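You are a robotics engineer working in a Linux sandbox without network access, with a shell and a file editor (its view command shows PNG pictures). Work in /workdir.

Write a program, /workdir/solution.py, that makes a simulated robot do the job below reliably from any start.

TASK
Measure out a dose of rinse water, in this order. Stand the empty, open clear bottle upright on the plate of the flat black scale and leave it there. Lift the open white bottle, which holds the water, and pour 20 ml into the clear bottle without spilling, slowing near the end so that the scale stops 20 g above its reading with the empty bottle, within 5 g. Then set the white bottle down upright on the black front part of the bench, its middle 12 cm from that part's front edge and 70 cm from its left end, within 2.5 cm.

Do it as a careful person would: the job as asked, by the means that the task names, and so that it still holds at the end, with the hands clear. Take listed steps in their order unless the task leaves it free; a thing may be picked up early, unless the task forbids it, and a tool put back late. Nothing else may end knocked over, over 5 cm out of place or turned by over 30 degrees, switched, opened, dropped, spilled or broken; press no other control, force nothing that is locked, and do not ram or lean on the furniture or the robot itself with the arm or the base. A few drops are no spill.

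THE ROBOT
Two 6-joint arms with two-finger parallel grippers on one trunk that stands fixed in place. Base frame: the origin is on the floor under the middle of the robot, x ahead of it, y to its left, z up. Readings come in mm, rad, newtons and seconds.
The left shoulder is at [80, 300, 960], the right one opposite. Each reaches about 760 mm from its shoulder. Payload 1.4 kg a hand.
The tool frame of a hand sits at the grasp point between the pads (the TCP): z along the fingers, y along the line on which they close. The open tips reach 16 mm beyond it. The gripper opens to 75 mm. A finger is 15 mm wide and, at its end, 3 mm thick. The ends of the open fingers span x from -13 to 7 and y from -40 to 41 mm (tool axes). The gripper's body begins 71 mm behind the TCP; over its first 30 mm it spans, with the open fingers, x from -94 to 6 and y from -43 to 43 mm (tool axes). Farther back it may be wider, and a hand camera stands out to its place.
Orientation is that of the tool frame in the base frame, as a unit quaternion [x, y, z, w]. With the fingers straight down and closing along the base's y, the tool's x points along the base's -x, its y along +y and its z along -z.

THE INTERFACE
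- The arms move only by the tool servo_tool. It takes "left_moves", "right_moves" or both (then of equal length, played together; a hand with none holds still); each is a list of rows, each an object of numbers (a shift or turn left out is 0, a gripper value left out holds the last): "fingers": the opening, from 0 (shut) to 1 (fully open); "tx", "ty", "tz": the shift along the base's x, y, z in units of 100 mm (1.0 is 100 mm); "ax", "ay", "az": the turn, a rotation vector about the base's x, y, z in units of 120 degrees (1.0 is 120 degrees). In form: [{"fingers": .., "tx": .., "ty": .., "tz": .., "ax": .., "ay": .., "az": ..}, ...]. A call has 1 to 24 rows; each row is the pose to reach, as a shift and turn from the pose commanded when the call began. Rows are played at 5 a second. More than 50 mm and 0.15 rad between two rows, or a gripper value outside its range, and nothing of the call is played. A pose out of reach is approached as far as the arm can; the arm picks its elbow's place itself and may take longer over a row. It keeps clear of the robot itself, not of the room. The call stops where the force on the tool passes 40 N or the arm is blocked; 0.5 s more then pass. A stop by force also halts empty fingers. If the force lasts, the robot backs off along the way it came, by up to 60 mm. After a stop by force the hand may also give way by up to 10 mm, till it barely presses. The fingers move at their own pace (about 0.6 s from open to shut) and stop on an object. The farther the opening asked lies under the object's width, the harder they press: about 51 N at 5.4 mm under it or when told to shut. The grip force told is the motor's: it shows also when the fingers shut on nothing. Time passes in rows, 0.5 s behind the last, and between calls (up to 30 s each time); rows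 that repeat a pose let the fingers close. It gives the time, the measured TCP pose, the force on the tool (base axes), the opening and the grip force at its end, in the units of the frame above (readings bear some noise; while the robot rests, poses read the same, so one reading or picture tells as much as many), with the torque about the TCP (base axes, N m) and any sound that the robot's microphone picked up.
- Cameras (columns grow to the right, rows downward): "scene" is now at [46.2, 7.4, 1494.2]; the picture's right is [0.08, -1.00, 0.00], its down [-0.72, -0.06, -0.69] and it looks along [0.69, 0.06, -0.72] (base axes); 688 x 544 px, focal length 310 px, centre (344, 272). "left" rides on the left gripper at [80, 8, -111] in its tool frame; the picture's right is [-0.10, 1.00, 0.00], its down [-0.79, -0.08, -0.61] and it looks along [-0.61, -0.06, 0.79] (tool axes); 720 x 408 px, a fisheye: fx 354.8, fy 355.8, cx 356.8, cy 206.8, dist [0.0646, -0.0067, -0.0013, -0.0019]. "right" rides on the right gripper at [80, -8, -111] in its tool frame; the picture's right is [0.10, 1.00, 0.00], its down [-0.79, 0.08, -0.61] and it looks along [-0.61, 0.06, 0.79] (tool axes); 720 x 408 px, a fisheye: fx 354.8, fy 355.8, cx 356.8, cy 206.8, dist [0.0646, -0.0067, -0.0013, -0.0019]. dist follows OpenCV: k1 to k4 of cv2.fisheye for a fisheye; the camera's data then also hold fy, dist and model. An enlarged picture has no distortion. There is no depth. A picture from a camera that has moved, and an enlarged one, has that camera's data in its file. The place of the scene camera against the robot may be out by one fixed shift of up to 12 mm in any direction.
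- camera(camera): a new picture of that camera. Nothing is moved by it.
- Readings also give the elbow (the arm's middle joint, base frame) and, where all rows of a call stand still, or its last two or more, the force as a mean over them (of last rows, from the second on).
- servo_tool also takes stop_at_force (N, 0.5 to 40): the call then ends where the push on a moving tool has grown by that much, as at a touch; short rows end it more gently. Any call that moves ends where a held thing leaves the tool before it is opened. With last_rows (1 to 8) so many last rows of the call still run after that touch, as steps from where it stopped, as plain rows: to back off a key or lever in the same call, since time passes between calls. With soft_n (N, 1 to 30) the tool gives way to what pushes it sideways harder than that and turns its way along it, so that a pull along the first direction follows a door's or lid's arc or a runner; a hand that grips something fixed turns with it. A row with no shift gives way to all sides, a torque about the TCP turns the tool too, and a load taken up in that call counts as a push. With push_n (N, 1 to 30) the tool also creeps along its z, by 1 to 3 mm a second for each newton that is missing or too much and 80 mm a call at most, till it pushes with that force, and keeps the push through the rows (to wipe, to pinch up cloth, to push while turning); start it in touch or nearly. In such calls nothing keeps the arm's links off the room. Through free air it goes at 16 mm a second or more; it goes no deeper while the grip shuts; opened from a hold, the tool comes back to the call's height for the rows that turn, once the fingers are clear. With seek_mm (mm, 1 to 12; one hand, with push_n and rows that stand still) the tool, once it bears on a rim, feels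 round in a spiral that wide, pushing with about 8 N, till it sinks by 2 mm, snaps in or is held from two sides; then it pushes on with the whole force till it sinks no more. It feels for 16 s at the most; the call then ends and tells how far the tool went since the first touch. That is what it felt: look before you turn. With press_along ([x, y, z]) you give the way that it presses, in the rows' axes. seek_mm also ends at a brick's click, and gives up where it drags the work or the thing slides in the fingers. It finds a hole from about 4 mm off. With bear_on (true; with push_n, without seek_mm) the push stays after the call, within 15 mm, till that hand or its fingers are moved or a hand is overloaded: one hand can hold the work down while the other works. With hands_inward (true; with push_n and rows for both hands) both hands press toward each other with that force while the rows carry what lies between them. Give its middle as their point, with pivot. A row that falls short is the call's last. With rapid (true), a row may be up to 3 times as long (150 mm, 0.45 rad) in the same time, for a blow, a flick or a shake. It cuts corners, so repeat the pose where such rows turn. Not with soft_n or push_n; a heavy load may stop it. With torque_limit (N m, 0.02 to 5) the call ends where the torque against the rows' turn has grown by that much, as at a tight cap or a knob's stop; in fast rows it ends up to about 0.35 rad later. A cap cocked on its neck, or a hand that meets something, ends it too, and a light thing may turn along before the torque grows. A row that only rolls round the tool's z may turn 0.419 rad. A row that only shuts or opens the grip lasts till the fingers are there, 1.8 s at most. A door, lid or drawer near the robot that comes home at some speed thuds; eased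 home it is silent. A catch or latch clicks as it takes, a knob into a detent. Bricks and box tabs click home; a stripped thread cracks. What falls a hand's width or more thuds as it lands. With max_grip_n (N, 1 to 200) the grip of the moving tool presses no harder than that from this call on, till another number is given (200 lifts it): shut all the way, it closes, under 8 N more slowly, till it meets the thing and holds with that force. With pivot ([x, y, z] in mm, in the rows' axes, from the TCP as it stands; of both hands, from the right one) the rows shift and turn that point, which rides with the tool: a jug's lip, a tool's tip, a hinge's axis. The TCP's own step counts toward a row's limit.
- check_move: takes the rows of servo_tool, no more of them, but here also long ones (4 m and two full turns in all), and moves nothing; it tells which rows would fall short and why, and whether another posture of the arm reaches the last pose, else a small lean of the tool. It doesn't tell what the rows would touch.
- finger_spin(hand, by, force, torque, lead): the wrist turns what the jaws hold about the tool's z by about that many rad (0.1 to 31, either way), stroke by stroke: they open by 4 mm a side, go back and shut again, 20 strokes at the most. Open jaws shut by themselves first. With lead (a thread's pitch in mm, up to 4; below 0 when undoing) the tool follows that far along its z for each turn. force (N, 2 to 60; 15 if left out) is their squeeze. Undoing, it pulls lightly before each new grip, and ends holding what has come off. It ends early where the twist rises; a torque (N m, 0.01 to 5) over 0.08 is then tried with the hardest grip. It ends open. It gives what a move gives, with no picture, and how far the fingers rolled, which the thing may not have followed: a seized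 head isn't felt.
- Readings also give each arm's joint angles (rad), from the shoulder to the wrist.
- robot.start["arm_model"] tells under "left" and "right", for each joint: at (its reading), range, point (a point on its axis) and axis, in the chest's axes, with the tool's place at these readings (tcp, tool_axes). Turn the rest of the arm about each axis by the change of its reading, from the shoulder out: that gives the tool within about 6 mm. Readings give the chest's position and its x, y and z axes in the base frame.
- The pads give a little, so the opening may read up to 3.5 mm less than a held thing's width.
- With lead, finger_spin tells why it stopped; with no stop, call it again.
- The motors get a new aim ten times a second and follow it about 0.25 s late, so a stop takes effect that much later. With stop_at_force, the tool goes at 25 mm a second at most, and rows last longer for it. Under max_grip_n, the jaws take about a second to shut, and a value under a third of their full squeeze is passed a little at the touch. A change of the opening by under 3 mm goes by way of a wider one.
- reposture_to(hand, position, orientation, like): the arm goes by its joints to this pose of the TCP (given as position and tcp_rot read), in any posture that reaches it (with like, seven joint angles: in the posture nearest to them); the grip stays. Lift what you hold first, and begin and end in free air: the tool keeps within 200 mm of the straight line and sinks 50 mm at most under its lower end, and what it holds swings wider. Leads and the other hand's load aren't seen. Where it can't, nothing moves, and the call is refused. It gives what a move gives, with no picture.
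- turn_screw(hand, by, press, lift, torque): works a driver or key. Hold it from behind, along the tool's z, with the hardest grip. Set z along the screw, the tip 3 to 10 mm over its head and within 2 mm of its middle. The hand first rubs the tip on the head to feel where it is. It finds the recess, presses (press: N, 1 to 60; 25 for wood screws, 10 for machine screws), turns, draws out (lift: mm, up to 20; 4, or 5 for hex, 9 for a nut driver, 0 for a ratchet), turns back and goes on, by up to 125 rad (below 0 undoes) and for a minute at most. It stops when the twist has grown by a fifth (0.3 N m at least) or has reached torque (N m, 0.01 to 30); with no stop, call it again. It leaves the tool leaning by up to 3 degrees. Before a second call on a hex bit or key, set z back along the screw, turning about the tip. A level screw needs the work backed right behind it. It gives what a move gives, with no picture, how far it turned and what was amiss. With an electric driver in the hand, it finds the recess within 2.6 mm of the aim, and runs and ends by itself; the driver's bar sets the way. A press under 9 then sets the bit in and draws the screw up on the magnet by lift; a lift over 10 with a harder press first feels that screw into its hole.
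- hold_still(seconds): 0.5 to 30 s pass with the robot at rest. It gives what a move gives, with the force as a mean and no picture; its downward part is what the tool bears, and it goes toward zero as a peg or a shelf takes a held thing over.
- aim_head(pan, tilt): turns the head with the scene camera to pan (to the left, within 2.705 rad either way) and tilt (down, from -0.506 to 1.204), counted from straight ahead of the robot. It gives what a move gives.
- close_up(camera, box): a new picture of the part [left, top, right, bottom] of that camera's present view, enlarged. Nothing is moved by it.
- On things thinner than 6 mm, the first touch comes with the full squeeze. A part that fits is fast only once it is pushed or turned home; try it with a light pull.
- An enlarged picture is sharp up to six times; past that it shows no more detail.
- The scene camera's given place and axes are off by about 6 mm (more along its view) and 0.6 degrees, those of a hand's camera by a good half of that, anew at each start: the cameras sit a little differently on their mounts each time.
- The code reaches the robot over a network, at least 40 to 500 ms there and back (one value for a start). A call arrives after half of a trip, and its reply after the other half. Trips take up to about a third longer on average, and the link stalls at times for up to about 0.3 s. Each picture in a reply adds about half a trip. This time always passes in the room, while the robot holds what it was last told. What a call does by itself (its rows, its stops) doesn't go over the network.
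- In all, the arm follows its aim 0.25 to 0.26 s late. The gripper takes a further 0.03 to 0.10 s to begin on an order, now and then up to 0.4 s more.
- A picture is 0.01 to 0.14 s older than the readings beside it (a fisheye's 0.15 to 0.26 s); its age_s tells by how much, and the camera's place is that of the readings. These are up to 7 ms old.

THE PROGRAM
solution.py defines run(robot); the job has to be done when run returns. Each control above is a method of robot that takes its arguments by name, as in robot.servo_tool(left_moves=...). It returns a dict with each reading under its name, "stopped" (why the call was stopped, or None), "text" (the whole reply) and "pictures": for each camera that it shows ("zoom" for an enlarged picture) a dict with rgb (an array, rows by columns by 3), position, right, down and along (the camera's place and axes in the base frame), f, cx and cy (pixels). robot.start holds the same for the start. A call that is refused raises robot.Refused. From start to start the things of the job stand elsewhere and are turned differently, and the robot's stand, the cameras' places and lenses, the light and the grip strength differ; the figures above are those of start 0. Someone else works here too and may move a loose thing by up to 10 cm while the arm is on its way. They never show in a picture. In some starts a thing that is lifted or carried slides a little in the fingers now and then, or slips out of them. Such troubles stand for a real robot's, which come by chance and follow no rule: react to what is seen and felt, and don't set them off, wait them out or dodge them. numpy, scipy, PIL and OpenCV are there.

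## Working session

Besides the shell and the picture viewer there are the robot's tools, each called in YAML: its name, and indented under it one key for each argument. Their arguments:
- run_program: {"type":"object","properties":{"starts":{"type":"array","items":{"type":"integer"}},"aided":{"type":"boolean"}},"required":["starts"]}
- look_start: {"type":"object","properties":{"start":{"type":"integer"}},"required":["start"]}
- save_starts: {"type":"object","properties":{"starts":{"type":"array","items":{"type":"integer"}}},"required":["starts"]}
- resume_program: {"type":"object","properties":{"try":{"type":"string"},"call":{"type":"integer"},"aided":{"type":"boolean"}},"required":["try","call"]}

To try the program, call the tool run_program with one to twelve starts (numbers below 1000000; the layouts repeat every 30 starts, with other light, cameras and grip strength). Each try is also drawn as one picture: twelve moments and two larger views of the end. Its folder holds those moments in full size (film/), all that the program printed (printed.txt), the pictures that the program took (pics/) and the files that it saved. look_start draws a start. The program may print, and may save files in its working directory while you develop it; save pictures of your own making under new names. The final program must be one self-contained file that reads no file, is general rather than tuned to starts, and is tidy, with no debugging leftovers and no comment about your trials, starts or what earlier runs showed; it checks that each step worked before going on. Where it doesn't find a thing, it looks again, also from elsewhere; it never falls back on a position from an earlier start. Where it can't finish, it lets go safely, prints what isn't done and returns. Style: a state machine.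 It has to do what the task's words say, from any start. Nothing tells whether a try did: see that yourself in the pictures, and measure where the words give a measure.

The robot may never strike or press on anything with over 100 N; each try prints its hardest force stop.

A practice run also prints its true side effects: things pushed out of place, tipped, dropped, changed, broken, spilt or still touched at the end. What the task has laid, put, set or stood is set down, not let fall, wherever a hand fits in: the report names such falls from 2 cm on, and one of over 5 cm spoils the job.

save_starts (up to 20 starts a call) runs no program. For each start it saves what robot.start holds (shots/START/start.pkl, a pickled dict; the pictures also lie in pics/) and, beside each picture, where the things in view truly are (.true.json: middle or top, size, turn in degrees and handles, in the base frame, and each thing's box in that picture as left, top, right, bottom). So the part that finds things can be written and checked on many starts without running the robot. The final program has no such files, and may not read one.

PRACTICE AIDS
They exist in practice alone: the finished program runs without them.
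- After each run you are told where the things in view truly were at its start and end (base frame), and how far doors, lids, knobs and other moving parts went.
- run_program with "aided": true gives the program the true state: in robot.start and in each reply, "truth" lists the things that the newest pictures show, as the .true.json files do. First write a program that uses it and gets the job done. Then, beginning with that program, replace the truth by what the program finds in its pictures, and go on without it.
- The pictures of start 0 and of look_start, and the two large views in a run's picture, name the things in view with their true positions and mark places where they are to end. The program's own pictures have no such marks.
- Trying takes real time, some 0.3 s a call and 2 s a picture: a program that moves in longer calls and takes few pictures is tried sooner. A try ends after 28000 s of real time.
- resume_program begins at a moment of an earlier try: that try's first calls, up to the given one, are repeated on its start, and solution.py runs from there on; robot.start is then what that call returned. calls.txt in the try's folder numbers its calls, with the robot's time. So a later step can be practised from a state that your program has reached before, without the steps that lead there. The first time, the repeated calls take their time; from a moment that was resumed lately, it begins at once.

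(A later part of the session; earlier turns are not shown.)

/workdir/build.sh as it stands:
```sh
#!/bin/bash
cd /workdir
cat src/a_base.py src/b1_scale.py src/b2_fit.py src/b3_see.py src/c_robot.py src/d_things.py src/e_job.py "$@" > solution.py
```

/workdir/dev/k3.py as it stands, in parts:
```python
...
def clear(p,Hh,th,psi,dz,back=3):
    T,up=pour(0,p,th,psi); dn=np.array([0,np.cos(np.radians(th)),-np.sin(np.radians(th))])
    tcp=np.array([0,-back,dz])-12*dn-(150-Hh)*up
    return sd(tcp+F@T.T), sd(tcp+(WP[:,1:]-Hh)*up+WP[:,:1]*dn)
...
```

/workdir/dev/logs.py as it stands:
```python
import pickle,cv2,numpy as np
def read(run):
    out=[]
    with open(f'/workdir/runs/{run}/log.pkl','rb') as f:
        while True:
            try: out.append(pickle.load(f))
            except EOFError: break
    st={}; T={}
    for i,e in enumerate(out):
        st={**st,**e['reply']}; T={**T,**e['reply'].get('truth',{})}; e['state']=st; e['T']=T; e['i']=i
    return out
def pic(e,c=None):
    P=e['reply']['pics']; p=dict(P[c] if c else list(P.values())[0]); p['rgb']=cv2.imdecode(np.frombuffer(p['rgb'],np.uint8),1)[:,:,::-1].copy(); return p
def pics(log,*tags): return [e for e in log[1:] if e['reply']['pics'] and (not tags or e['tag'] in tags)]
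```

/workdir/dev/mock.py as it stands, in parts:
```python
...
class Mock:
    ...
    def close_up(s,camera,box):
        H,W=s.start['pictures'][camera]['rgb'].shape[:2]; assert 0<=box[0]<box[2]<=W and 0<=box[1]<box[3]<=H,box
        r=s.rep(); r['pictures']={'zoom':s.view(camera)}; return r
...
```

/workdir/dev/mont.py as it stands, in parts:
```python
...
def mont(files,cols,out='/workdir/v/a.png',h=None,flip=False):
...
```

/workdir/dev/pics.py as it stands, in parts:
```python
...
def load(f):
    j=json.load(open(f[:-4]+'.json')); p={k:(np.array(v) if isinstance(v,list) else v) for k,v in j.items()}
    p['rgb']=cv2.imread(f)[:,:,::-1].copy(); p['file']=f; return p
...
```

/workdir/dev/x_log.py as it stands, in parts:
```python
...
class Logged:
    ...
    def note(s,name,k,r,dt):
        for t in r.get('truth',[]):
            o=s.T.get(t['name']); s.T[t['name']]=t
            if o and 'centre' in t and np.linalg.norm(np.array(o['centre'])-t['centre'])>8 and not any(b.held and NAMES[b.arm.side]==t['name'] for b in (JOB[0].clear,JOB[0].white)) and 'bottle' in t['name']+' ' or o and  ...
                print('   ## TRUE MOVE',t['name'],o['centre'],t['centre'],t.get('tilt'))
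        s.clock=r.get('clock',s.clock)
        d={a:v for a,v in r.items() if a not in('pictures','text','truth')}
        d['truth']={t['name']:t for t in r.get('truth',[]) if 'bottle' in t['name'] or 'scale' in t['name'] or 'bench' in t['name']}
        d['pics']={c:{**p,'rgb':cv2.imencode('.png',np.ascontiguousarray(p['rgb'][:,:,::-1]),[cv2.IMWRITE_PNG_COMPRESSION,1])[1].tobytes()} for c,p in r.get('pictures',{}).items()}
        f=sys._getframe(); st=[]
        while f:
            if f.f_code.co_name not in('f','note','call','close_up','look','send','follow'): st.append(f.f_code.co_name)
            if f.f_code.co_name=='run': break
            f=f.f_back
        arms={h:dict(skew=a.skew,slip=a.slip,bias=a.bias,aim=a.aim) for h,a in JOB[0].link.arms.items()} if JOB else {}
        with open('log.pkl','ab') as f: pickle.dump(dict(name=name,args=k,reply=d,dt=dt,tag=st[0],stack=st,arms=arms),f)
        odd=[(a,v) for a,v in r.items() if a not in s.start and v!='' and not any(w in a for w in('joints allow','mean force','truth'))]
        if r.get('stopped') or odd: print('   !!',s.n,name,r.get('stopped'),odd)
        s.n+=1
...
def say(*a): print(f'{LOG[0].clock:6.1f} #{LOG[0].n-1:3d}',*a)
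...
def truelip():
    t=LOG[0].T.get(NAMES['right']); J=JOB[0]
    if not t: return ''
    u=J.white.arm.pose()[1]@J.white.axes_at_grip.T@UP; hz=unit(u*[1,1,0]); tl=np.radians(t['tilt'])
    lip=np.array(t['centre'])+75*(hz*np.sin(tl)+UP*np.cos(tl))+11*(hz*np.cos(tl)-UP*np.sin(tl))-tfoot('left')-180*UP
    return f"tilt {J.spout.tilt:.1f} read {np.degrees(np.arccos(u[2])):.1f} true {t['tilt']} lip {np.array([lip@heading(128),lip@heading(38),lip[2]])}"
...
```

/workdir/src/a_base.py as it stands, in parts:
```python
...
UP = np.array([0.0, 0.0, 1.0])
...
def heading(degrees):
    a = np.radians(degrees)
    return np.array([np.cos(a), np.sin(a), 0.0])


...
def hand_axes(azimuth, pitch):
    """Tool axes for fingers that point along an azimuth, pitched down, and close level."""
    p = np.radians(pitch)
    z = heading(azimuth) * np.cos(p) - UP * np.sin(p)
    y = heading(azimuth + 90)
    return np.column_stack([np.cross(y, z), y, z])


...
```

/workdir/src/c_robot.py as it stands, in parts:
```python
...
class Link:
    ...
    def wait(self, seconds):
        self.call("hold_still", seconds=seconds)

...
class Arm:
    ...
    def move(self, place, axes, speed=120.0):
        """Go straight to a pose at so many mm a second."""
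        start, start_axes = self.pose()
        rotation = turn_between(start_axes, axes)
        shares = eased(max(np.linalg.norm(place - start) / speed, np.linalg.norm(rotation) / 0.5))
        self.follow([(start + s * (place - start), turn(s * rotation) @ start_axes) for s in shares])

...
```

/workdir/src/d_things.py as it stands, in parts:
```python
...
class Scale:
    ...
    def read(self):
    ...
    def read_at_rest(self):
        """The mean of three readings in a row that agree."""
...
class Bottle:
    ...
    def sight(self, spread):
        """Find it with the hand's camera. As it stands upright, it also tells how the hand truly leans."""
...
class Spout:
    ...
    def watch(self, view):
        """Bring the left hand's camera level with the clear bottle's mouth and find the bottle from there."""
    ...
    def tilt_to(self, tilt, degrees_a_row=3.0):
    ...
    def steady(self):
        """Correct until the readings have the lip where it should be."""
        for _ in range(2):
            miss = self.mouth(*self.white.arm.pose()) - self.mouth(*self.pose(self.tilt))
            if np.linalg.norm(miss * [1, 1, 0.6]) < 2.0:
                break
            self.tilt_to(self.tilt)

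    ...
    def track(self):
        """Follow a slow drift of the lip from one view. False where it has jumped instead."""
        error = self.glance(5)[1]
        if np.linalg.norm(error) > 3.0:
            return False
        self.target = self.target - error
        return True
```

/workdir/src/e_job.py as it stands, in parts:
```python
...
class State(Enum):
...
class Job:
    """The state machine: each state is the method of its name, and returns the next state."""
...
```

```bash
cd /workdir; head -95 runs/011_start2/printed.txt | cut -c1-170; head -62 runs/011_start4/printed.txt | cut -c1-170
```

```text
   0.0 #  0 SURVEY [0 s]
  17.8 #  9   grams 0 
  17.8 # 10   look_for white bottle 85 [0.76] [ 12.2 -13.    0. ]
  17.8 # 11   look_for clear bottle 85 [0.86] [10.5 -6.3  0. ]
  17.8 # 11   goal err [  8.4 -13.4   0. ] display [524.5  60.7 778. ] 0.0
  17.8 # 11 FETCH_CLEAR [35 s]
  25.6 # 14   look_for clear bottle 12 [0.84] [10.9 -6.6  0. ]
  25.6 # 15   sight clear bottle 20 [0.91] arm-true [-1.8  2.2  0.7] skew [-1.1  0.8  1.1] slip [-0.2 -0.  -2.5] tilt 0
  30.3 # 17   sight clear bottle 8 [0.95] arm-true [-1.1  3.8  0.7] skew [-1.3  0.8  1.3] slip [-0.2 -0.  -2.5] tilt 0
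  33.2 # 19   sight clear bottle 8 [0.97] arm-true [-0.5  4.1  1. ] skew [-2.6  1.2  0.4] slip [-0.2 -0.  -2.5] tilt 0
  42.6 # 24   picked clear bottle 65.5 16.5
  42.6 # 24 PLACE_CLEAR [77 s]
  42.6 # 25   grams 0 
  46.7 # 27   grams 0 
  55.3 # 34   lags [1.6 2.1 0.9 1.3 3.7 7.3 0.1] landed at 1.4
  55.3 # 35   before opening [602.  49. 778.] 0
  60.5 # 37   set clear bottle offset [-10.8   6.8   2.4]
  60.5 # 37 TARE [116 s]
  62.3 # 39   sight clear bottle 14 [1.03] arm-true [-1.3  2.9  1.2] skew [-0.8  1.3  1.9] slip [-0.2 -0.  -2.5] tilt 0
  64.6 # 41   grams 38 
  66.3 # 43   grams 38 
  67.9 # 45   grams 38 
  67.9 # 45 FETCH_WHITE [130 s]
  73.8 # 48   look_for white bottle 12 [0.8] [ 12.2 -13.    0. ]
  73.8 # 49   sight white bottle 20 [0.72] arm-true [-0.8  7.2  3.7] skew [-1.7  1.9  3.1] slip [-1.7 -0.4  0.6] tilt 0
  78.2 # 51   sight white bottle 8 [0.76] arm-true [-0.6  5.5  5.1] skew [-1.9  2.   3.5] slip [-1.7 -0.4  0.6] tilt 0
  80.9 # 53   sight white bottle 8 [0.98] arm-true [0.6 0.9 6.6] skew [-0.7  1.6  3.9] slip [-1.7 -0.4  0.6] tilt 0
  88.8 # 57   picked white bottle 67.5 33.9
  88.8 # 57 AIM [172 s]
  88.8 # 58   look_for clear bottle 12 [0.9] [ 10.7 -10.4   0. ]
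  96.1 # 61   glance [0.36, 1.57] err [-1.9 -5.1 -6.1] tilt 55.0 read 54.7 true 54 lip [-34.4  -3.4  17.2]
  99.7 # 63   sight clear bottle 14 [0.95] arm-true [-0.7  4.4  1.1] skew [-0.6  1.4  1.6] slip [-0.2 -0.  -2.5] tilt 0
  99.7 # 64   glance [0.58, 1.57] err [-0.4 -4.1 -7.3] tilt 55.0 read 54.7 true 54 lip [-33.6  -2.9  18.2]
 104.7 # 66   glance [0.6, 1.5] err [ 0.1 -1.1 -0.1] tilt 63.0 read 63.1 true 62 lip [-4.8  0.1 25.5]
 108.5 # 68   glance [0.59, 1.45] err [ 0.2 -0.4  1.1] tilt 68.0 read 68.1 true 67 lip [-2.1  0.6 22.2]
 112.5 # 70   glance [0.61, 1.39] err [-0.1  0.1 -0.8] tilt 72.0 read 72.2 true 71 lip [-2.2  1.9 19. ]
 116.5 # 72   sight clear bottle 14 [1.0] arm-true [-2.8  0.4  1.1] skew [-0.8  1.4  1.8] slip [-0.2 -0.  -2.5] tilt 0
 116.5 # 73   glance [0.66, 1.29] err [ 0.1  0.5 -0.6] tilt 72.0 read 72.2 true 71 lip [-2.2  1.9 18. ]
 116.5 # 73 POUR [274 s]
 122.1 # 76   grams 38 tilt 72.0 read 72.0 true 71 lip [-2.3  0.9 15. ]
 123.7 # 78   glance [0.63, 1.29] err [ 0.   0.3 -0.7] tilt 72.5 read 72.3 true 71 lip [-2.3  0.7 16. ]
 123.7 # 79   grams 38 tilt 72.5 read 72.3 true 71 lip [-2.3  0.7 17. ]
 127.9 # 81   glance [0.65, 1.26] err [-0.  -0.1 -0.1] tilt 73.0 read 73.0 true 72 lip [-3.5  1.2 15.7]
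 127.9 # 82   grams 38 tilt 73.0 read 73.0 true 72 lip [-2.7  1.8 15.7]
 131.8 # 84   glance [0.65, 1.27] err [-0.  -0.2  0.3] tilt 73.5 read 73.4 true 72 lip [-2.7  1.6 16.7]
 131.8 # 85   grams 38 tilt 73.5 read 73.4 true 72 lip [-2.7  1.6 16.7]
 135.8 # 87   glance [0.64, 1.27] err [ 0.1  0.4 -0.1] tilt 74.0 read 74.5 true 73 lip [-2.5  1.7 17.4]
 135.8 # 88   grams 38 tilt 74.0 read 74.5 true 73 lip [-2.5  1.7 18.4]
 139.7 # 90   glance [0.64, 1.25] err [-0.  -0.1  0. ] tilt 74.5 read 74.6 true 73 lip [-2.1 -0.5 15.4]
 139.7 # 91   grams 38 tilt 74.5 read 74.6 true 73 lip [-2.1 -0.5 15.4]
 143.9 # 93   glance [0.65, 1.26] err [0.1 0.2 0.7] tilt 75.0 read 75.1 true 74 lip [-2.5  0.6 19.1]
 143.9 # 94   grams 38 tilt 75.0 read 75.1 true 74 lip [-2.5  0.6 19.1]
 148.9 # 97   glance [0.65, 1.2] err [-0.1 -0.3  0. ] tilt 75.5 read 75.4 true 74 lip [-1.7  0.9 15.1]
 148.9 # 98   grams 38 tilt 75.5 read 75.4 true 74 lip [-1.7  0.9 15.1]
 154.0 #101   glance [0.64, 1.18] err [0.2 0.6 0. ] tilt 76.0 read 76.1 true 75 lip [-2.2  1.8 13.8]
 154.0 #102   grams 38 tilt 76.0 read 76.1 true 75 lip [-2.2  1.8 14.8]
 158.1 #104   glance [0.63, 1.19] err [-0.2 -0.4 -0.9] tilt 76.5 read 76.5 true 75 lip [-2.2  1.6 14.8]
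 158.1 #105   grams 38 tilt 76.5 read 76.5 true 75 lip [-2.2  1.6 14.8]
 162.1 #107   glance [0.62, 1.22] err [-0.  -0.2  0. ] tilt 77.0 read 77.2 true 76 lip [-2.2  0.4 13.5]
 162.1 #108   grams 38 tilt 77.0 read 77.2 true 76 lip [-2.2  0.4 13.5]
 166.0 #110   glance [0.62, 1.23] err [0.  0.1 0.1] tilt 77.5 read 77.5 true 76 lip [-2.2  0.2 14.5]
 166.0 #111   grams 38 tilt 77.5 read 77.5 true 76 lip [-2.2  0.2 14.5]
 170.0 #113   glance [0.62, 1.23] err [0.  0.  0.2] tilt 78.0 read 77.7 true 76 lip [-1.4  0.6 14.5]
 170.0 #114   grams 38 tilt 78.0 read 77.7 true 76 lip [-1.4  0.6 14.5]
 174.1 #116   glance [0.59, 1.25] err [-0.1 -0.2  0. ] tilt 78.5 read 78.6 true 77 lip [-2.7  1.1 15.2]
 174.1 #117   grams 38 tilt 78.5 read 78.6 true 77 lip [-2.7  1.1 15.2]
 177.7 #119   glance [0.58, 1.21] err [0.1 0.2 0.5] tilt 79.0 read 79.4 true 78 lip [-2.6  0.9 14.8]
 177.7 #120   grams 41 tilt 79.0 read 79.4 true 78 lip [-2.6  0.9 14.8]
 181.2 #122   grams 42 tilt 79.0 read 79.4 true 78 lip [-2.6  0.9 14.8]
 182.9 #124   glance [0.58, 1.22] err [-0.1 -0.1 -0.2] tilt 79.5 read 79.9 true 78 lip [-2.6  1.3 14.8]
 182.9 #125   grams 44 tilt 79.5 read 79.9 true 78 lip [-1.8  2.  14.8]
 186.9 #127   grams 44 tilt 79.5 read 79.8 true 78 lip [-1.8  2.  14.8]
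 188.6 #129   glance [0.56, 1.21] err [ 0.1  0.3 -0.1] tilt 80.0 read 79.8 true 78 lip [-1.2  0.9 12.8]
 188.6 #130   grams 46 tilt 80.0 read 79.8 true 78 lip [-1.2  0.9 12.8]
 192.9 #132   grams 47 tilt 80.0 read 79.8 true 78 lip [-1.2  0.9 12.8]
 194.5 #134   glance [0.54, 1.2] err [-0.1 -0.1 -0.4] tilt 80.5 read 80.8 true 79 lip [-2.3  2.2 14.5]
 194.5 #135   grams 49 tilt 80.5 read 80.8 true 79 lip [-1.7  1.4 15.5]
 198.7 #137   grams 50 tilt 80.5 read 80.8 true 79 lip [-1.7  1.4 15.5]
 200.2 #139   grams 50 tilt 81.0 read 81.1 true 80 lip [-3.1  1.8 14.2]
 201.9 #141   grams 51 tilt 81.0 read 81.1 true 80 lip [-3.1  1.8 14.2]
 203.5 #143   grams 52 tilt 81.0 read 81.1 true 80 lip [-3.1  1.8 14.2]
 205.1 #145   grams 53 tilt 81.4 read 81.6 true 80 lip [-3.1  1.4 16.2]
 206.8 #147   grams 55 tilt 81.4 read 81.6 true 80 lip [-3.1  1.4 16.2]
 208.4 #149   grams 54 tilt 81.4 read 81.6 true 80 lip [-2.5  0.5 16.2]
 210.0 #151   grams 55 tilt 81.8 read 81.6 true 80 lip [-2.5  1.3 16.2]
 211.6 #153   grams 56 tilt 81.8 read 81.7 true 80 lip [-2.5  1.1 16.2]
 213.3 #155   grams 57 tilt 81.8 read 81.8 true 80 lip [-2.5  1.1 16.2]
 215.0 #157   grams 57 tilt 81.8 read 81.8 true 80 lip [-2.5  1.1 16.2]
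 217.1 #159   grams 59 tilt 82.0 read 82.2 true 80 lip [-3.3  0.5 17.2]
 219.0 #160 WEIGH [875 s]
 220.2 #162   grams 55 tilt 76.0 read 76.1 true 74 lip [ 2.5  0.5 17.1]
 221.8 #164   grams 58 tilt 76.0 read 76.1 true 74 lip [ 2.5  0.6 17.1]
 223.5 #166   grams 58 tilt 76.0 read 76.1 true 74 lip [ 2.5  0.6 17.1]
 225.2 #168   grams 58 tilt 76.0 read 76.1 true 74 lip [ 2.5  0.6 17.1]
 232.5 #170 PLACE_WHITE [920 s]
   0.0 #  0 SURVEY [0 s]
  16.9 #  9   grams 0 
  16.9 # 10   look_for white bottle 85 [0.75] [ 15.5 -15.5   0. ]
  16.9 # 11   look_for clear bottle 85 [0.85] [ 14.3 -11.    0. ]
  16.9 # 11   goal err [ 13.8 -16.1   0. ] display [534.2  57.5 778. ] 0.0
  16.9 # 11 FETCH_CLEAR [34 s]
  24.6 # 14   look_for clear bottle 12 [0.74] [ 14.5 -11.1   0. ]
  24.6 # 15   sight clear bottle 20 [0.97] arm-true [ 0.3  0.4 -7.9] skew [ 0.  -2.4 -0. ] slip [-0.6 -2.8 -2.1] tilt 0
  28.6 # 17   sight clear bottle 8 [0.9] arm-true [ 0.6  2.9 -8.7] skew [-0.  -2.2  0. ] slip [-0.6 -2.8 -2.1] tilt 0
  31.4 # 19   sight clear bottle 8 [0.98] arm-true [ 2.4  3.  -8.6] skew [-2.1 -1.9 -1.3] slip [-0.6 -2.8 -2.1] tilt 0
   ## TRUE MOVE clear spray bottle [614.0, 329.0, 850.0] [622.0, 332.0, 850.0] 0
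  40.1 # 24   picked clear bottle 65.2 19.0
  40.1 # 24 PLACE_CLEAR [76 s]
  40.1 # 25   grams 0 
  43.9 # 27   grams 0 
  51.5 # 34   lags [2.6 1.9 1.1 1.6 3.5 7.5 0.3] landed at 1.8
  51.5 # 35   before opening [609.  45. 778.] 1
  55.4 # 37   set clear bottle offset [-10.4   7.3  -6.8]
  55.4 # 37 TARE [110 s]
  57.1 # 39   sight clear bottle 14 [1.07] arm-true [ 0.   3.7 -7.8] skew [ 0.5 -2.   1.8] slip [-0.6 -2.8 -2.1] tilt 0
  59.3 # 41   grams 38 
  60.8 # 43   grams 38 
  62.2 # 45   grams 38 
  62.2 # 45 FETCH_WHITE [124 s]
  67.4 # 48   look_for white bottle 12 [0.81] [ 15.6 -15.4   0. ]
  67.4 # 49   sight white bottle 20 [0.63] arm-true [ 6.8 -0.2 -4.5] skew [ 0.9 -2.9 -1.6] slip [ 1.8 -1.2  1.9] tilt 0
  71.5 # 51   sight white bottle 8 [0.68] arm-true [ 4.9  0.5 -5.3] skew [ 1.  -3.  -1.9] slip [ 1.8 -1.2  1.9] tilt 0
  73.7 # 53   sight white bottle 8 [0.82] arm-true [ 4.4  2.5 -7. ] skew [-0.4 -2.5 -2.3] slip [ 1.8 -1.2  1.9] tilt 0
  82.0 # 58   picked white bottle 67.3 32.4
  82.0 # 58 AIM [165 s]
  82.0 # 59   look_for clear bottle 12 [1.06] [ 15.3 -12.3   0. ]
  89.4 # 62   glance [0.28, 1.57] err [ 0.6  3.6 -4.3] tilt 55.0 read 54.8 true 56 lip [-26.9   2.1  14.8]
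  92.7 # 64   sight clear bottle 14 [1.03] arm-true [ 0.2  2.9 -6.7] skew [-0.3 -1.4  2.6] slip [-0.6 -2.8 -2.1] tilt 0
  92.7 # 65   glance [0.66, 1.52] err [-0.7  2.1 -5.1] tilt 55.0 read 54.8 true 56 lip [-26.1   2.7  14.8]
  97.3 # 67   glance [0.63, 1.42] err [-0.2  0.9 -0.6] tilt 63.0 read 62.9 true 64 lip [-5.4  0.2 23. ]
 100.4 # 69   glance [0.64, 1.34] err [0.1 0.3 1.2] tilt 68.0 read 68.1 true 69 lip [-4.4 -0.1 21.6]
 104.1 # 71   glance [0.67, 1.34] err [-0.1  0.2 -0.6] tilt 72.0 read 72.3 true 73 lip [-4.1  0.2 19.4]
 107.8 # 73   sight clear bottle 14 [1.04] arm-true [-0.5  1.8 -8.4] skew [ 0.5 -1.9  1.7] slip [-0.6 -2.8 -2.1] tilt 0
 107.8 # 74   glance [0.62, 1.33] err [ 0.   0.3 -0.7] tilt 72.0 read 72.4 true 73 lip [-4.1  0.3 18.4]
 107.8 # 74 POUR [268 s]
 112.0 # 76   grams 38 tilt 72.0 read 71.9 true 73 lip [-3.5 -0.4 15.4]
 113.4 # 78   glance [0.62, 1.29] err [ 0.   0.3 -0.6] tilt 72.5 read 72.4 true 73 lip [-2.9 -1.2 15.4]
 113.4 # 79   grams 38 tilt 72.5 read 72.4 true 73 lip [-2.9 -1.2 15.4]
 116.9 # 81   glance [0.64, 1.26] err [-0.  -0.1 -0.1] tilt 73.0 read 73.0 true 74 lip [-2.7 -0.8 15.1]
 116.9 # 82   grams 38 tilt 73.0 read 73.0 true 74 lip [-1.9 -0.2 15.1]
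 120.6 # 84   glance [0.64, 1.27] err [-0.  -0.1  0.2] tilt 73.5 read 73.4 true 74 lip [-1.9 -0.6 17.1]
 120.6 # 85   grams 38 tilt 73.5 read 73.4 true 74 lip [-1.9 -0.6 17.1]
 124.1 # 87   glance [0.63, 1.27] err [ 0.   0.1 -0. ] tilt 74.0 read 73.9 true 75 lip [-1.7 -0.8 16.8]
 124.1 # 88   grams 38 tilt 74.0 read 73.9 true 75 lip [-1.7 -0.8 17.8]
 127.6 # 90   glance [0.64, 1.27] err [-0.  -0.2  0.3] tilt 74.5 read 74.8 true 76 lip [-3.  -0.5 15.5]
 127.6 # 91   grams 38 tilt 74.5 read 74.8 true 76 lip [-3.  -0.5 15.5]
 131.2 # 93   glance [0.63, 1.23] err [ 0.   0.1 -0.2] tilt 75.0 read 75.4 true 76 lip [-2.4 -1.2 14.5]
 131.2 # 94   grams 38 tilt 75.0 read 75.4 true 76 lip [-2.4 -1.2 14.5]
 134.9 # 96   glance [0.66, 1.25] err [ 0.1 -0.   1. ] tilt 75.5 read 75.7 true 76 lip [-3.  -0.1 16.5]
 134.9 # 97   grams 38 tilt 75.5 read 75.7 true 76 lip [-3.  -0.1 16.5]
 138.7 # 99   glance [0.64, 1.23] err [ 0.   0.1 -0.1] tilt 76.0 read 76.1 true 77 lip [-2.9 -0.3 15.2]
 138.7 #100   grams 38 tilt 76.0 read 76.1 true 77 lip [-2.9 -0.3 15.2]
 142.3 #102   glance [0.63, 1.17] err [-0.1 -0.4 -0.3] tilt 76.5 read 76.2 true 77 lip [-2.2 -1.2 13.2]
 142.3 #103   grams 38 tilt 76.5 read 76.2 true 77 lip [-2.2 -1.2 14.2]
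 146.1 #105   glance [0.65, 1.11] err [ 0.   0.1 -0.1] tilt 77.0 read 77.3 true 78 lip [-2.9 -1.5 13.8]
 146.1 #106   grams 40 tilt 77.0 read 77.3 true 78 lip [-2.9 -1.5 13.8]
 149.9 #108   glance [0.63, 1.12] err [-0.  -0.1  0. ] tilt 77.5 read 77.9 true 79 lip [-1.9 -0.2 15.5]
```

View /workdir/runs/011_start4/film.png

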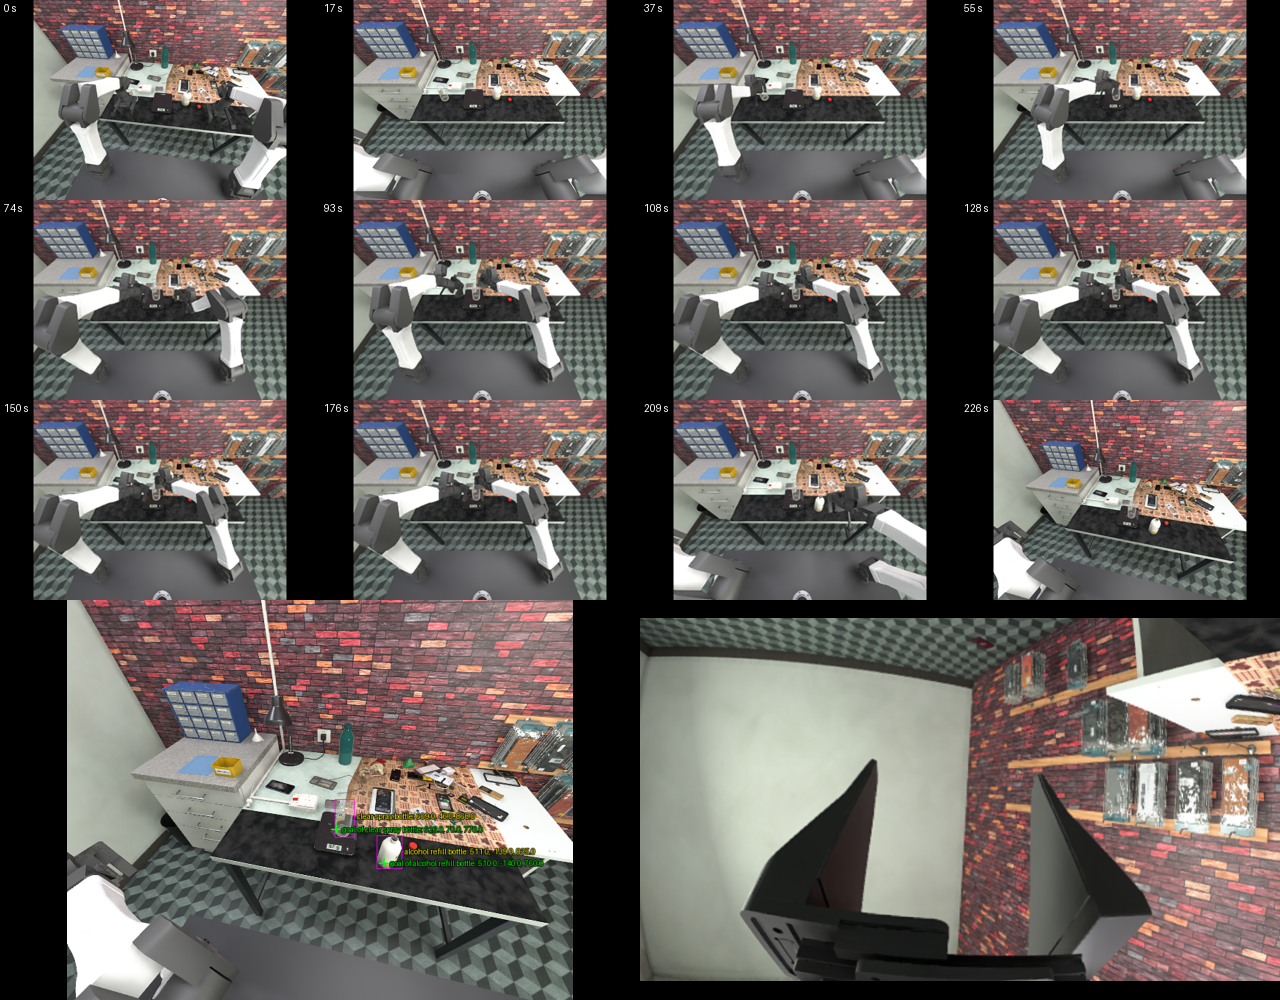

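```bash
cd /workdir; for s in 8 3; do grep -B1 "GRAMS" runs/010_start$s/printed.txt | grep -v "^--" | paste - - | awk '{print $3,$5,$8,$9,$10,$11,$(NF-2),$NF}' | tail -22 | head -20; echo; done; cat tbl.py | head -40; tail -3 runs/010_start8/calls.txt | cut -c1-200; ls runs/010_start8
cat > dev/s1.py <<'EOF'
from V import *
ims=[]
L=read('011_start4')
for i in (102,108,113,118): ims.append(pic(L[i])['rgb'][::-1,::-1,::-1][100:620,130:590])
L=read('011_start2')
for i in (119,124,129,134): ims.append(pic(L[i])['rgb'][::-1,::-1,::-1][100:620,130:590])
mont([np.ascontiguousarray(i) for i in ims],4,h=400,out='/workdir/v/a.png')
EOF
cd dev; python s1.py
```

```text
68.86 71 [ 0.5 0.7 10. 68.6 0
69.80 72 [-0.1 -0.2 11.7] corr 70.0 0
71.58 73 [-1.3 -0.1 14.4] corr 71.3 0
73.11 75 [ 0.5 -0. 9.8] 72.8 0
73.51 75 [-0.3 -0.4 10.8] corr 74.0 0
74.28 76 [-0.8 -0. 8.5] corr 75.1 0
74.64 76 [-0.3 -1.4 6.5] corr 76.5 0
75.08 77 [-0.7 0.1 8.2] corr 77.6 0
75.32 77 [ 0.1 0.6 10.2] 79.0 0
75.97 78 [0.4 1.6 7.8] corr 80.5 0
77.01 79 [-0.5 0.2 3.5] corr 81.7 36
cut -11.4 [-0. 3.4 5. ] GRAMS 38
GRAMS      40 39
stage -48.8 [-0.7 -0.3 -1.4] rot 30.0 40
park 463.2 err [-2.7 -3. -2. 0.0 40

73.96 73 [2.3 0.2 9.4] corr 95.6 1
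74.74 73 [ 1.7 0.8 11.4] 97.2 0
75.08 74 [1.9 0.8 9.1] corr 98.8 0
75.55 74 [ 1.7 -0.2 7.1] 101.0 1
75.82 75 [1.3 0.6 6.8] corr 102.6 0
76.83 75 [2.1 1.1 7.8] corr 104.2 0
76.96 76 [2.2 1. 7.5] corr 106.3 0
77.34 76 [1.4 0.4 7.5] corr 107.9 0
78.08 77 [ 2.1 -0.5 5.2] 109.5 0
78.59 77 [2.1 0.1 6.2] corr 111.7 0
79.19 78 [ 2.2 -0.2 5.8] 113.4 0
79.97 79 [1.7 0.5 7.5] corr 115.0 1
80.22 79 [1.1 1.5 8.5] corr 117.2 8
80.24 79 [1.9 2.1 8.5] corr 119.1 11
80.24 79 [1.9 2.1 8.5] corr 121.5 13
80.23 79 [1.9 2.1 9.5] corr 123.9 14
80.29 79 [1.9 2.1 9.5] corr 126.3 16
80.29 79 [1.9 2.1 9.5] corr 128.2 17
cut 616.7 err [-1.1 2.8 2.6] GRAMS 38
GRAMS      54 54

import json,pickle,glob,sys
for i in range(30):
    try: s=pickle.load(open(f'shots/{i}/start.pkl','rb'))
    except: continue
    T={}
    for c in ['scene','left','right']:
        for t in json.load(open(f'shots/{i}/pics/000_{c}.true.json'))['things']: T[t['name']]=t
    def g(n,k='centre'):
        t=T.get(n)
        return None if t is None else (t.get('centre',t.get('top')),t.get('yaw'))
    print(i,'clear',g('clear spray bottle'),T['clear spray bottle']['size'],'white',g('alcohol refill bottle'),T['alcohol refill bottle']['size'],'\n   pan',g('parcel scale pan'),'scale',g('parcel scale'),'bench',g('repair bench'),T['repair bench']['size'],'cap',g('red refill cap'),'\n   ', s['left_position'],s['right_position'],s['head pan, tilt'],s['chest position'], s['pictures']['scene']['f'], [n for n in T if n not in ('clear spray bottle','alcohol refill bottle','parcel scale pan','parcel scale','repair bench','red refill cap','parcel scale tare button')])
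111 114.3 s camera
112 114.6 s close_up
113 114.8 s close_up
calls.txt
film
film.png
log.pkl
pics
printed.txt
solution.py
```

View /workdir/v/a.png

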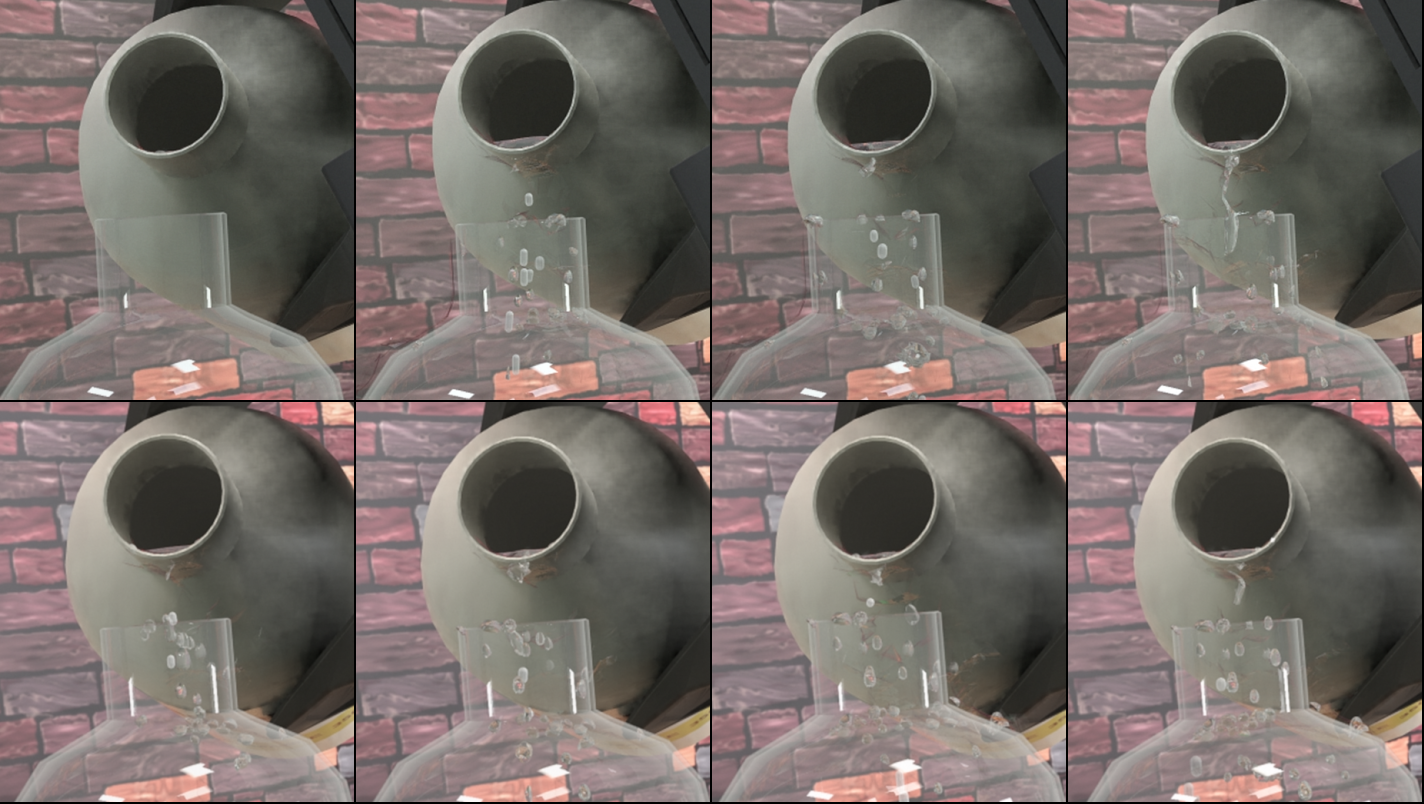

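```bash
cd /workdir/dev; cat > s2.py <<'EOF'
from V import *
L=read('011_start4'); e=L[133]; print(e['T']['alcohol refill bottle']); print(e['T']['clear spray bottle'])
ims=[]
for s in (1,3):
    L=read(f'010_start{s}'); E=pics(L,'lip','lip cut')[-4:]
    for e in E: ims.append(pic(e)['rgb'][::-1,::-1,::-1][100:620,130:590])
mont([np.ascontiguousarray(i) for i in ims],4,h=400,out='/workdir/v/a.png')
EOF
python s2.py; cd ..; for r in runs/00*; do echo $r $(wc -l < $r/calls.txt) $(tail -2 $r/printed.txt | cut -c1-100); done
```

```text
{'name': 'alcohol refill bottle', 'centre': [657.0, -16.0, 971.0], 'size': [68.0, 68.0, 150.0], 'yaw': 157.0, 'tilt': 80, 'foot_top_z': [922.0, 1020.0]}
{'name': 'clear spray bottle', 'centre': [609.0, 46.0, 868.0], 'size': [67.0, 65.0, 181.0], 'yaw': 140.0, 'tilt': 0, 'foot_top_z': [778.0, 959.0]}
runs/003_start0 12 {'stopped': None, 'text': 'clock: 6.9\nleft_position: [334.3, 303.5, 1012.4]\nleft_tcp_rot: [-0.003, {'stopped': None, 'text': 'clock: 8.1\nleft_position: [334.3, 303.6, 1012.3]\nleft_tcp_rot: [-0.003,
runs/004_start0 6 raise Refused(got["refused"]) Refused: -32 is not a number from 0 to 408
runs/005_start0 30 truth clear spray bottle [614.0, 260.0, 850.0] 114.0 0 [760.0, 941.0] truth alcohol refill bottle [645.0, -118.0, 835.0] 24.0 0 [760.0, 910.0]
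runs/006_start0 43 42 right t=55.3 pos [ 633.6 -121. 844.6] err [ -9.8 -5.8 -30. ] rot [-1.3 3.9 -0.3] vs cmd [ -9 truth alcohol refill bottle [634.0, -121.0, 837.0] 24.0 5 [759.0, 915.0]
runs/007_start0 97 truth clear spray bottle [637.0, 91.0, 868.0] 116.0 0 [778.0, 959.0] th 84 read tilt 83.7 az 140.4 lip-M [ 2.6 0.3 16.6] corr [ 0. -0.7 4. ]
runs/008_start0 88 [ 0.339 0.801 0.993 0.408 1.155 -1.162] [0, 4.0, 7.2, 2.9, 1.9, 1.9, 1.8, 2.0, 1.6, 2.4, 1.9, 1.6, 1.8, 1.9, 1.7, 2.5, 1.9, 1.9, 1.9, 1.9, 1
runs/009_start0 122 110.4 [0, 1.8, 4.7, 3.5, 2.1, 4.1, 7.1, 3.3, 4.2, 5.9, 3.2, 1.9, 7.4, 6.6, 2.8, 1.5, 3.5, 4.2, 2.8, 1.6, 1
```

View /workdir/v/a.png

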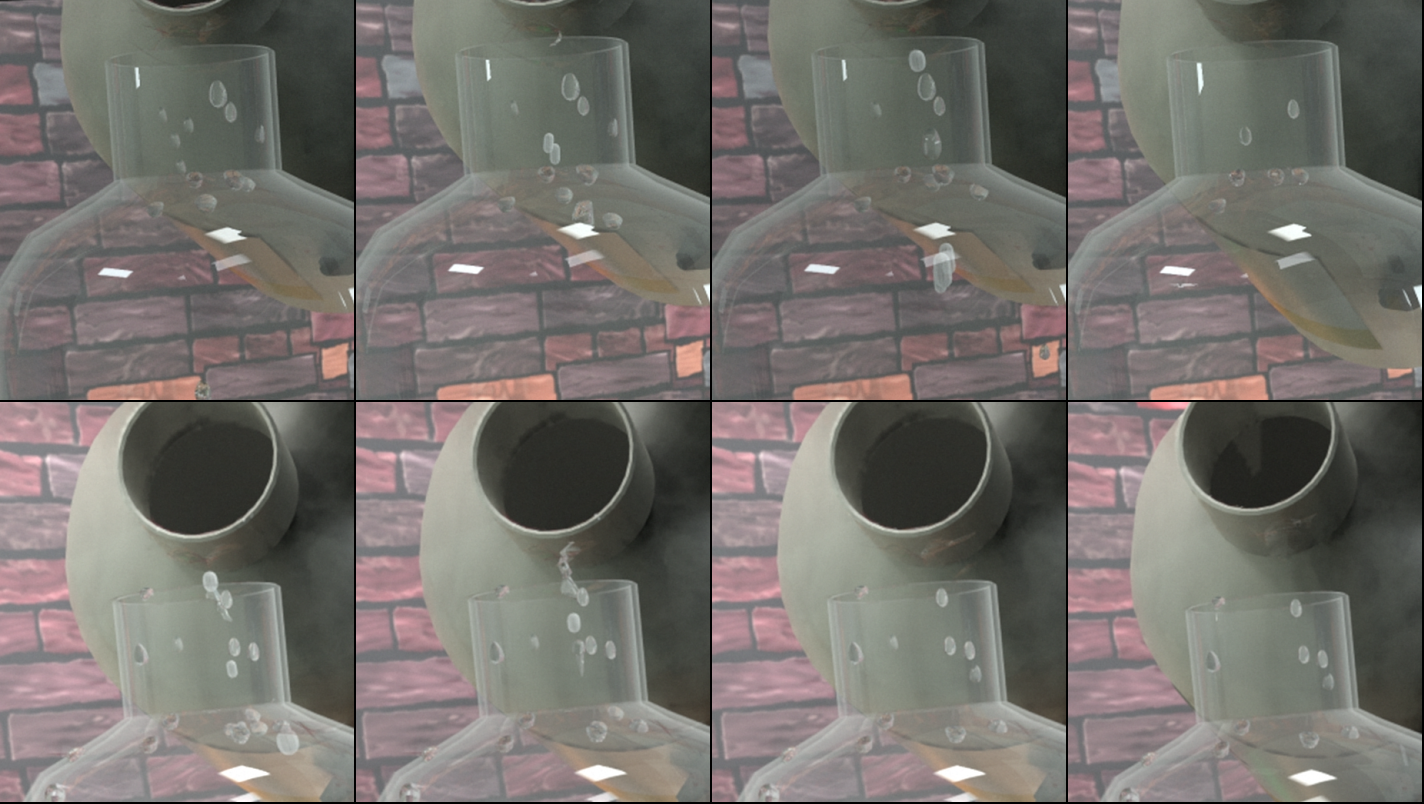

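```bash
cd /workdir; sed -n 70,78p runs/011_start4/calls.txt; cat > dev/x_replay.py <<'EOF'


class Replay:
    """gives the logged replies of an earlier try up to a call, then the live robot"""
    def __init__(s,robot,run,n):
        s.r=robot; s.Refused=robot.Refused; s.log=[]
        with open(f'/workdir/runs/{run}/log.pkl','rb') as f:
            while len(s.log)<=n: s.log.append(pickle.load(f))
        s.start=s.next('start')
    def next(s,name):
        e=s.log.pop(0); assert e['name']==name,(e['name'],name); r=dict(e['reply']); r['truth']=list(r['truth'].values())
        r['pictures']={c:{**p,'rgb':cv2.imdecode(np.frombuffer(p['rgb'],np.uint8),1)[:,:,::-1].copy()} for c,p in r.pop('pics').items()}
        return r
    def __getattr__(s,name):
        return lambda **k: s.next(name) if s.log else getattr(s.r,name)(**k)
_run,_say=run,say
def run(robot):
    global say
    R=Replay(robot,*REPLAY); say=lambda *a: None if R.log else _say(*a)
    _run(R)
EOF
cat > dev/x_e1.py <<'EOF'
REPLAY=('011_start4',74)
def pour(self):
    sp=self.spout; L=self.link
    sp.SHORT=(120,70,32,8,3,-1,-2); sp.OVER=(30,35,20,24,18,13,10)
    sp.watch(-65); sp.watch(-88)
    def shot():
        m=self.clear.foot+self.clear.offset+180*UP; L.close_up('left',[m-15*UP,m+20*UP],22); say('shot',truelip())
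    for t in (75,76.5): sp.tilt_to(t); sp.steady(); sp.track(); sp.steady()
    for t,n in ((77.3,5),(78.6,6)):
        sp.tilt_to(t)
        for i in range(n): shot()
        self.scale.read()
    sp.tilt_to(72); shot(); self.scale.read_at_rest(); shot()
    return State.DONE
Job.pour=pour; Job.off_goal=lambda s:0
EOF
./build.sh dev/x_log.py dev/x_replay.py dev/x_e1.py
```

```text
70 104.1 s servo_tool
71 104.2 s close_up
72 107.8 s servo_tool
73 107.9 s camera
74 108.9 s close_up
75 112.0 s servo_tool
76 112.2 s close_up
77 113.4 s servo_tool
78 113.5 s close_up
```

resume_program:
  try: "011_start4"
  call: 74
  aided: true

```text
start 4: the program ran to its end; ended at 306 s after 160 calls; force stops 0; side effects: none; picture: runs/012_start4/film.png
truly, at the start (base frame, mm): clear spray bottle middle [614.0, 329.0, 850.0], turned 164.0 degrees; parcel scale pan top [626.0, 70.0, 778.0], turned -90.0 degrees; alcohol refill bottle middle [632.0, -134.0, 835.0], turned 86.0 degrees; repair bench top [840.0, -40.0, 760.0], turned -90.0 degrees; red refill cap middle [600.0, -250.0, 768.0], turned -90.0 degrees; parcel scale tare button middle [522.0, 15.0, 779.0], slid to -0.0 (shut 0.0, open 2.0); parcel scale middle [608.0, 70.0, 769.0], turned -90.0 degrees; red socket switch middle [750.0, 303.0, 798.0], turned to -12.0 degrees (shut -12.0, open 12.0); spray button middle [676.0, 528.0, 776.0], slid to -0.0 (shut 0.0, open 5.0); white phone frame middle [777.0, -319.0, 764.0], turned -63.0 degrees; steel screw tray middle [783.0, 120.0, 766.0], turned -86.0 degrees
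truly, at the end (base frame, mm): clear spray bottle middle [609.0, 46.0, 868.0], turned 140.0 degrees; parcel scale pan top [626.0, 70.0, 778.0], turned -90.0 degrees; alcohol refill bottle middle [633.0, -132.0, 835.0], turned 86.0 degrees; repair bench top [840.0, -40.0, 760.0], turned -90.0 degrees
truly, parts that move: parcel scale tare button slides from 0 (shut) to 2 (open) mm: -0 at the start, -0 to -0 on the way, -0 at the end; red socket switch turns from -12 (shut) to 12 (open) degrees: -12 at the start, -12 to -12 on the way, -12 at the end; spray button slides from 0 (shut) to 5 (open) mm: -0 at the start, -0 to -0 on the way, -0 at the end
5, 0.03, 0.0]\nleft_gripper_width: 75.0\nleft_grasp_force: 0.2\nleft_joint angles: [-1.246, -0.611, 0.0, 2.412, 0.396, 1.545, 0.045]\nleft_elbow: [18.0, 175.0, 1175.9]\nright_position: [156.5, -571.9, 1001.7]\nright_tcp_rot: [0.528, 0.724, -0.249, 0.367]\nright_contact_force: [0.3, -0.5, 1.0]\nright_torque: [-0.01, 0.02, -0.03]\nright_gripper_width: 75.0\nright_grasp_force: 0.1\nright_joint angles: [-1.237, -0.595, 0.0, 2.391, 0.426, 1.562, 0.028]\nright_elbow: [18.2, -179.1, 1179.1]\nchest position: [-0.0, 0.0, 960.1]\nchest axes: [[1.0, 0.0, 0.0], [0.0, 1.0, 0.0], [0.0, 0.0, 1.0]]\nhead pan, tilt: [-0.201, 0.752]')]
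   !! 226 camera None [('text', 'taken')]
   !! 227 close_up None [('text', '12.36 times; it has an f, cx and cy of its own')]
 298.8 #227   grams 38 
   !! 228 close_up None [('text', '3.32 times; it has an f, cx and cy of its own')]
 298.8 #228   look_for white bottle 85 [0.85] [  5.5 166.8   0. ]
   !! 229 close_up None [('text', '3.02 times; it has an f, cx and cy of its own')]
 298.8 #229   look_for clear bottle 85 [0.37] None
   !! 230 aim_head None [('text', 'clock: 303.6\nleft_position: [158.5, 572.3, 1002.4]\nleft_tcp_rot: [-0.531, 0.715, 0.247, 0.382]\nleft_contact_force: [-0.2, -0.5, 0.0]\nleft_torque: [-0.03, 0.01, 0.03]\nleft_gripper_width: 75.0\nleft_grasp_force: 0.1\nleft_joint angles: [-1.246, -0.611, 0.0, 2.412, 0.396, 1.545, 0.045]\nleft_elbow: [18.0, 175.0, 1175.9]\nright_position: [156.5, -571.9, 1001.6]\nright_tcp_rot: [0.528, 0.724, -0.249, 0.367]\nright_contact_force: [0.3, -0.4, -0.3]\nright_torque: [-0.05, 0.01, -0.01]\nright_gripper_width: 75.0\nright_grasp_force: 0.0\nright_joint angles: [-1.237, -0.595, 0.0, 2.391, 0.426, 1.562, 0.028]\nright_elbow: [18.2, -179.1, 1179.1]\nchest position: [-0.0, 0.0, 960.1]\nchest axes: [[1.0, 0.0, 0.0], [0.0, 1.0, 0.0], [0.0, 0.0, 1.0]]\nhead pan, tilt: [0.002, 1.051]')]
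   !! 231 camera None [('text', 'taken')]
   !! 232 close_up None [('text', '12.09 times; it has an f, cx and cy of its own')]
 303.6 #232   grams 38 
   !! 233 close_up None [('text', '3.53 times; it has an f, cx and cy of its own')]
 303.6 #233   look_for white bottle 85 [0.84] [  8.2 166.9   0. ]
   !! 234 close_up None [('text', '3.28 times; it has an f, cx and cy of its own')]
 303.6 #234   look_for clear bottle 85 [0.41] None
 303.6 #234   qualities []
SURVEY: the clear bottle is not to be seen
 303.6 #234 RECOVER [435 s]
Not done: pour the dose, set the white bottle down at its goal
 303.6 #234 END [435 s]
```

```bash
cd /workdir; sed -i "s/for w in('joints allow','mean force','truth'))\]/for w in('joints allow','mean force','truth','text'))]/" dev/x_log.py; grep -v "!!" runs/012_start4/printed.txt | head -34 | cut -c1-170
```

```text
   ## TRUE MOVE clear spray bottle [614.0, 329.0, 850.0] [622.0, 332.0, 850.0] 0
 107.8 # 74   glance [0.62, 1.33] err [ 0.   0.3 -0.7] tilt 72.0 read 72.4 true 73 lip [-4.1  0.3 18.4]
 136.5 # 76   sight clear bottle 14 [0.99] arm-true [-0.1  3.1 -5.9] skew [-0.6 -1.   3. ] slip [-0.6 -2.8 -2.1] tilt 0
POUR: the left arm cannot reach [595. 191. 936.]
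 136.5 # 76 RECOVER [78 s]
 151.9 # 85   lags [ 3.3 -2.2  1.5 -0.7  3.4 -1.2] landed at 0.2
 151.9 # 86   before opening [ 632. -132.  760.] 1
 155.8 # 88   set white bottle offset [-9.7 18.3 -6.8]
 155.8 # 88 SURVEY [125 s]
 174.1 # 97   grams 38 
 174.1 # 98   look_for white bottle 85 [0.86] [  7.3 166.9  -0. ]
 174.1 # 99   look_for clear bottle 85 [0.4] None
 178.7 #102   grams 38 
 178.7 #103   look_for white bottle 85 [0.84] [  8.1 167.1  -0. ]
 178.7 #104   look_for clear bottle 85 [0.39] None
 183.7 #107   grams 38 
 183.7 #108   look_for white bottle 85 [0.85] [  5.5 166.7   0. ]
 183.7 #109   look_for clear bottle 85 [0.37] None
 188.4 #112   grams 38 
 188.4 #113   look_for white bottle 85 [0.83] [  8.  166.9   0. ]
 188.4 #114   look_for clear bottle 85 [0.41] None
 188.4 #114   qualities []
SURVEY: the clear bottle is not to be seen
 188.4 #114 RECOVER [186 s]
 188.4 #114 SURVEY [186 s]
 193.1 #117   grams 38 
 193.1 #118   look_for white bottle 85 [0.86] [  7.7 167.    0. ]
 193.1 #119   look_for clear bottle 85 [0.41] None
 197.8 #122   grams 38 
 197.8 #123   look_for white bottle 85 [0.84] [  8. 167.   0.]
 197.8 #124   look_for clear bottle 85 [0.38] None
 202.5 #127   grams 38 
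 202.5 #128   look_for white bottle 85 [0.84] [  5.5 166.8   0. ]
 202.5 #129   look_for clear bottle 85 [0.36] None
```

```bash
cd /workdir; cat > dev/x_e1.py <<'EOF'
REPLAY=('011_start4',74)
def pour(self):
    sp=self.spout; L=self.link; cl=self.clear
    sp.SHORT=(120,70,32,8,3,-1,-2); sp.OVER=(30,35,20,24,18,13,10)
    for t in (75,76.3): sp.tilt_to(t); sp.steady(); sp.track(); sp.steady()
    m=cl.foot+cl.offset+180*UP
    cl.arm.move(m-213*heading(-30)-15*UP,hand_axes(-30,41)); cl.arm.move(m-213*heading(-12)-15*UP,hand_axes(-12,41)); cl.sight(14)
    def shot():
        m=cl.foot+cl.offset+180*UP; L.close_up('left',[m-15*UP,m+20*UP],22); say('shot',truelip())
    for t,n in ((77.3,6),(78.8,8)):
        sp.tilt_to(t)
        for i in range(n): shot(); L.wait(.5) if i%2 else 0
    sp.tilt_to(72); shot(); cl.arm.move(m-213*heading(-35)-15*UP,hand_axes(-35,41)); self.scale.read_at_rest(); shot()
    return State.DONE
Job.pour=pour; Job.off_goal=lambda s:0; Job.MAX_SETBACKS=0; Job.give_up=lambda s:0
EOF
./build.sh dev/x_log.py dev/x_replay.py dev/x_e1.py
```

```text
(no output)
```

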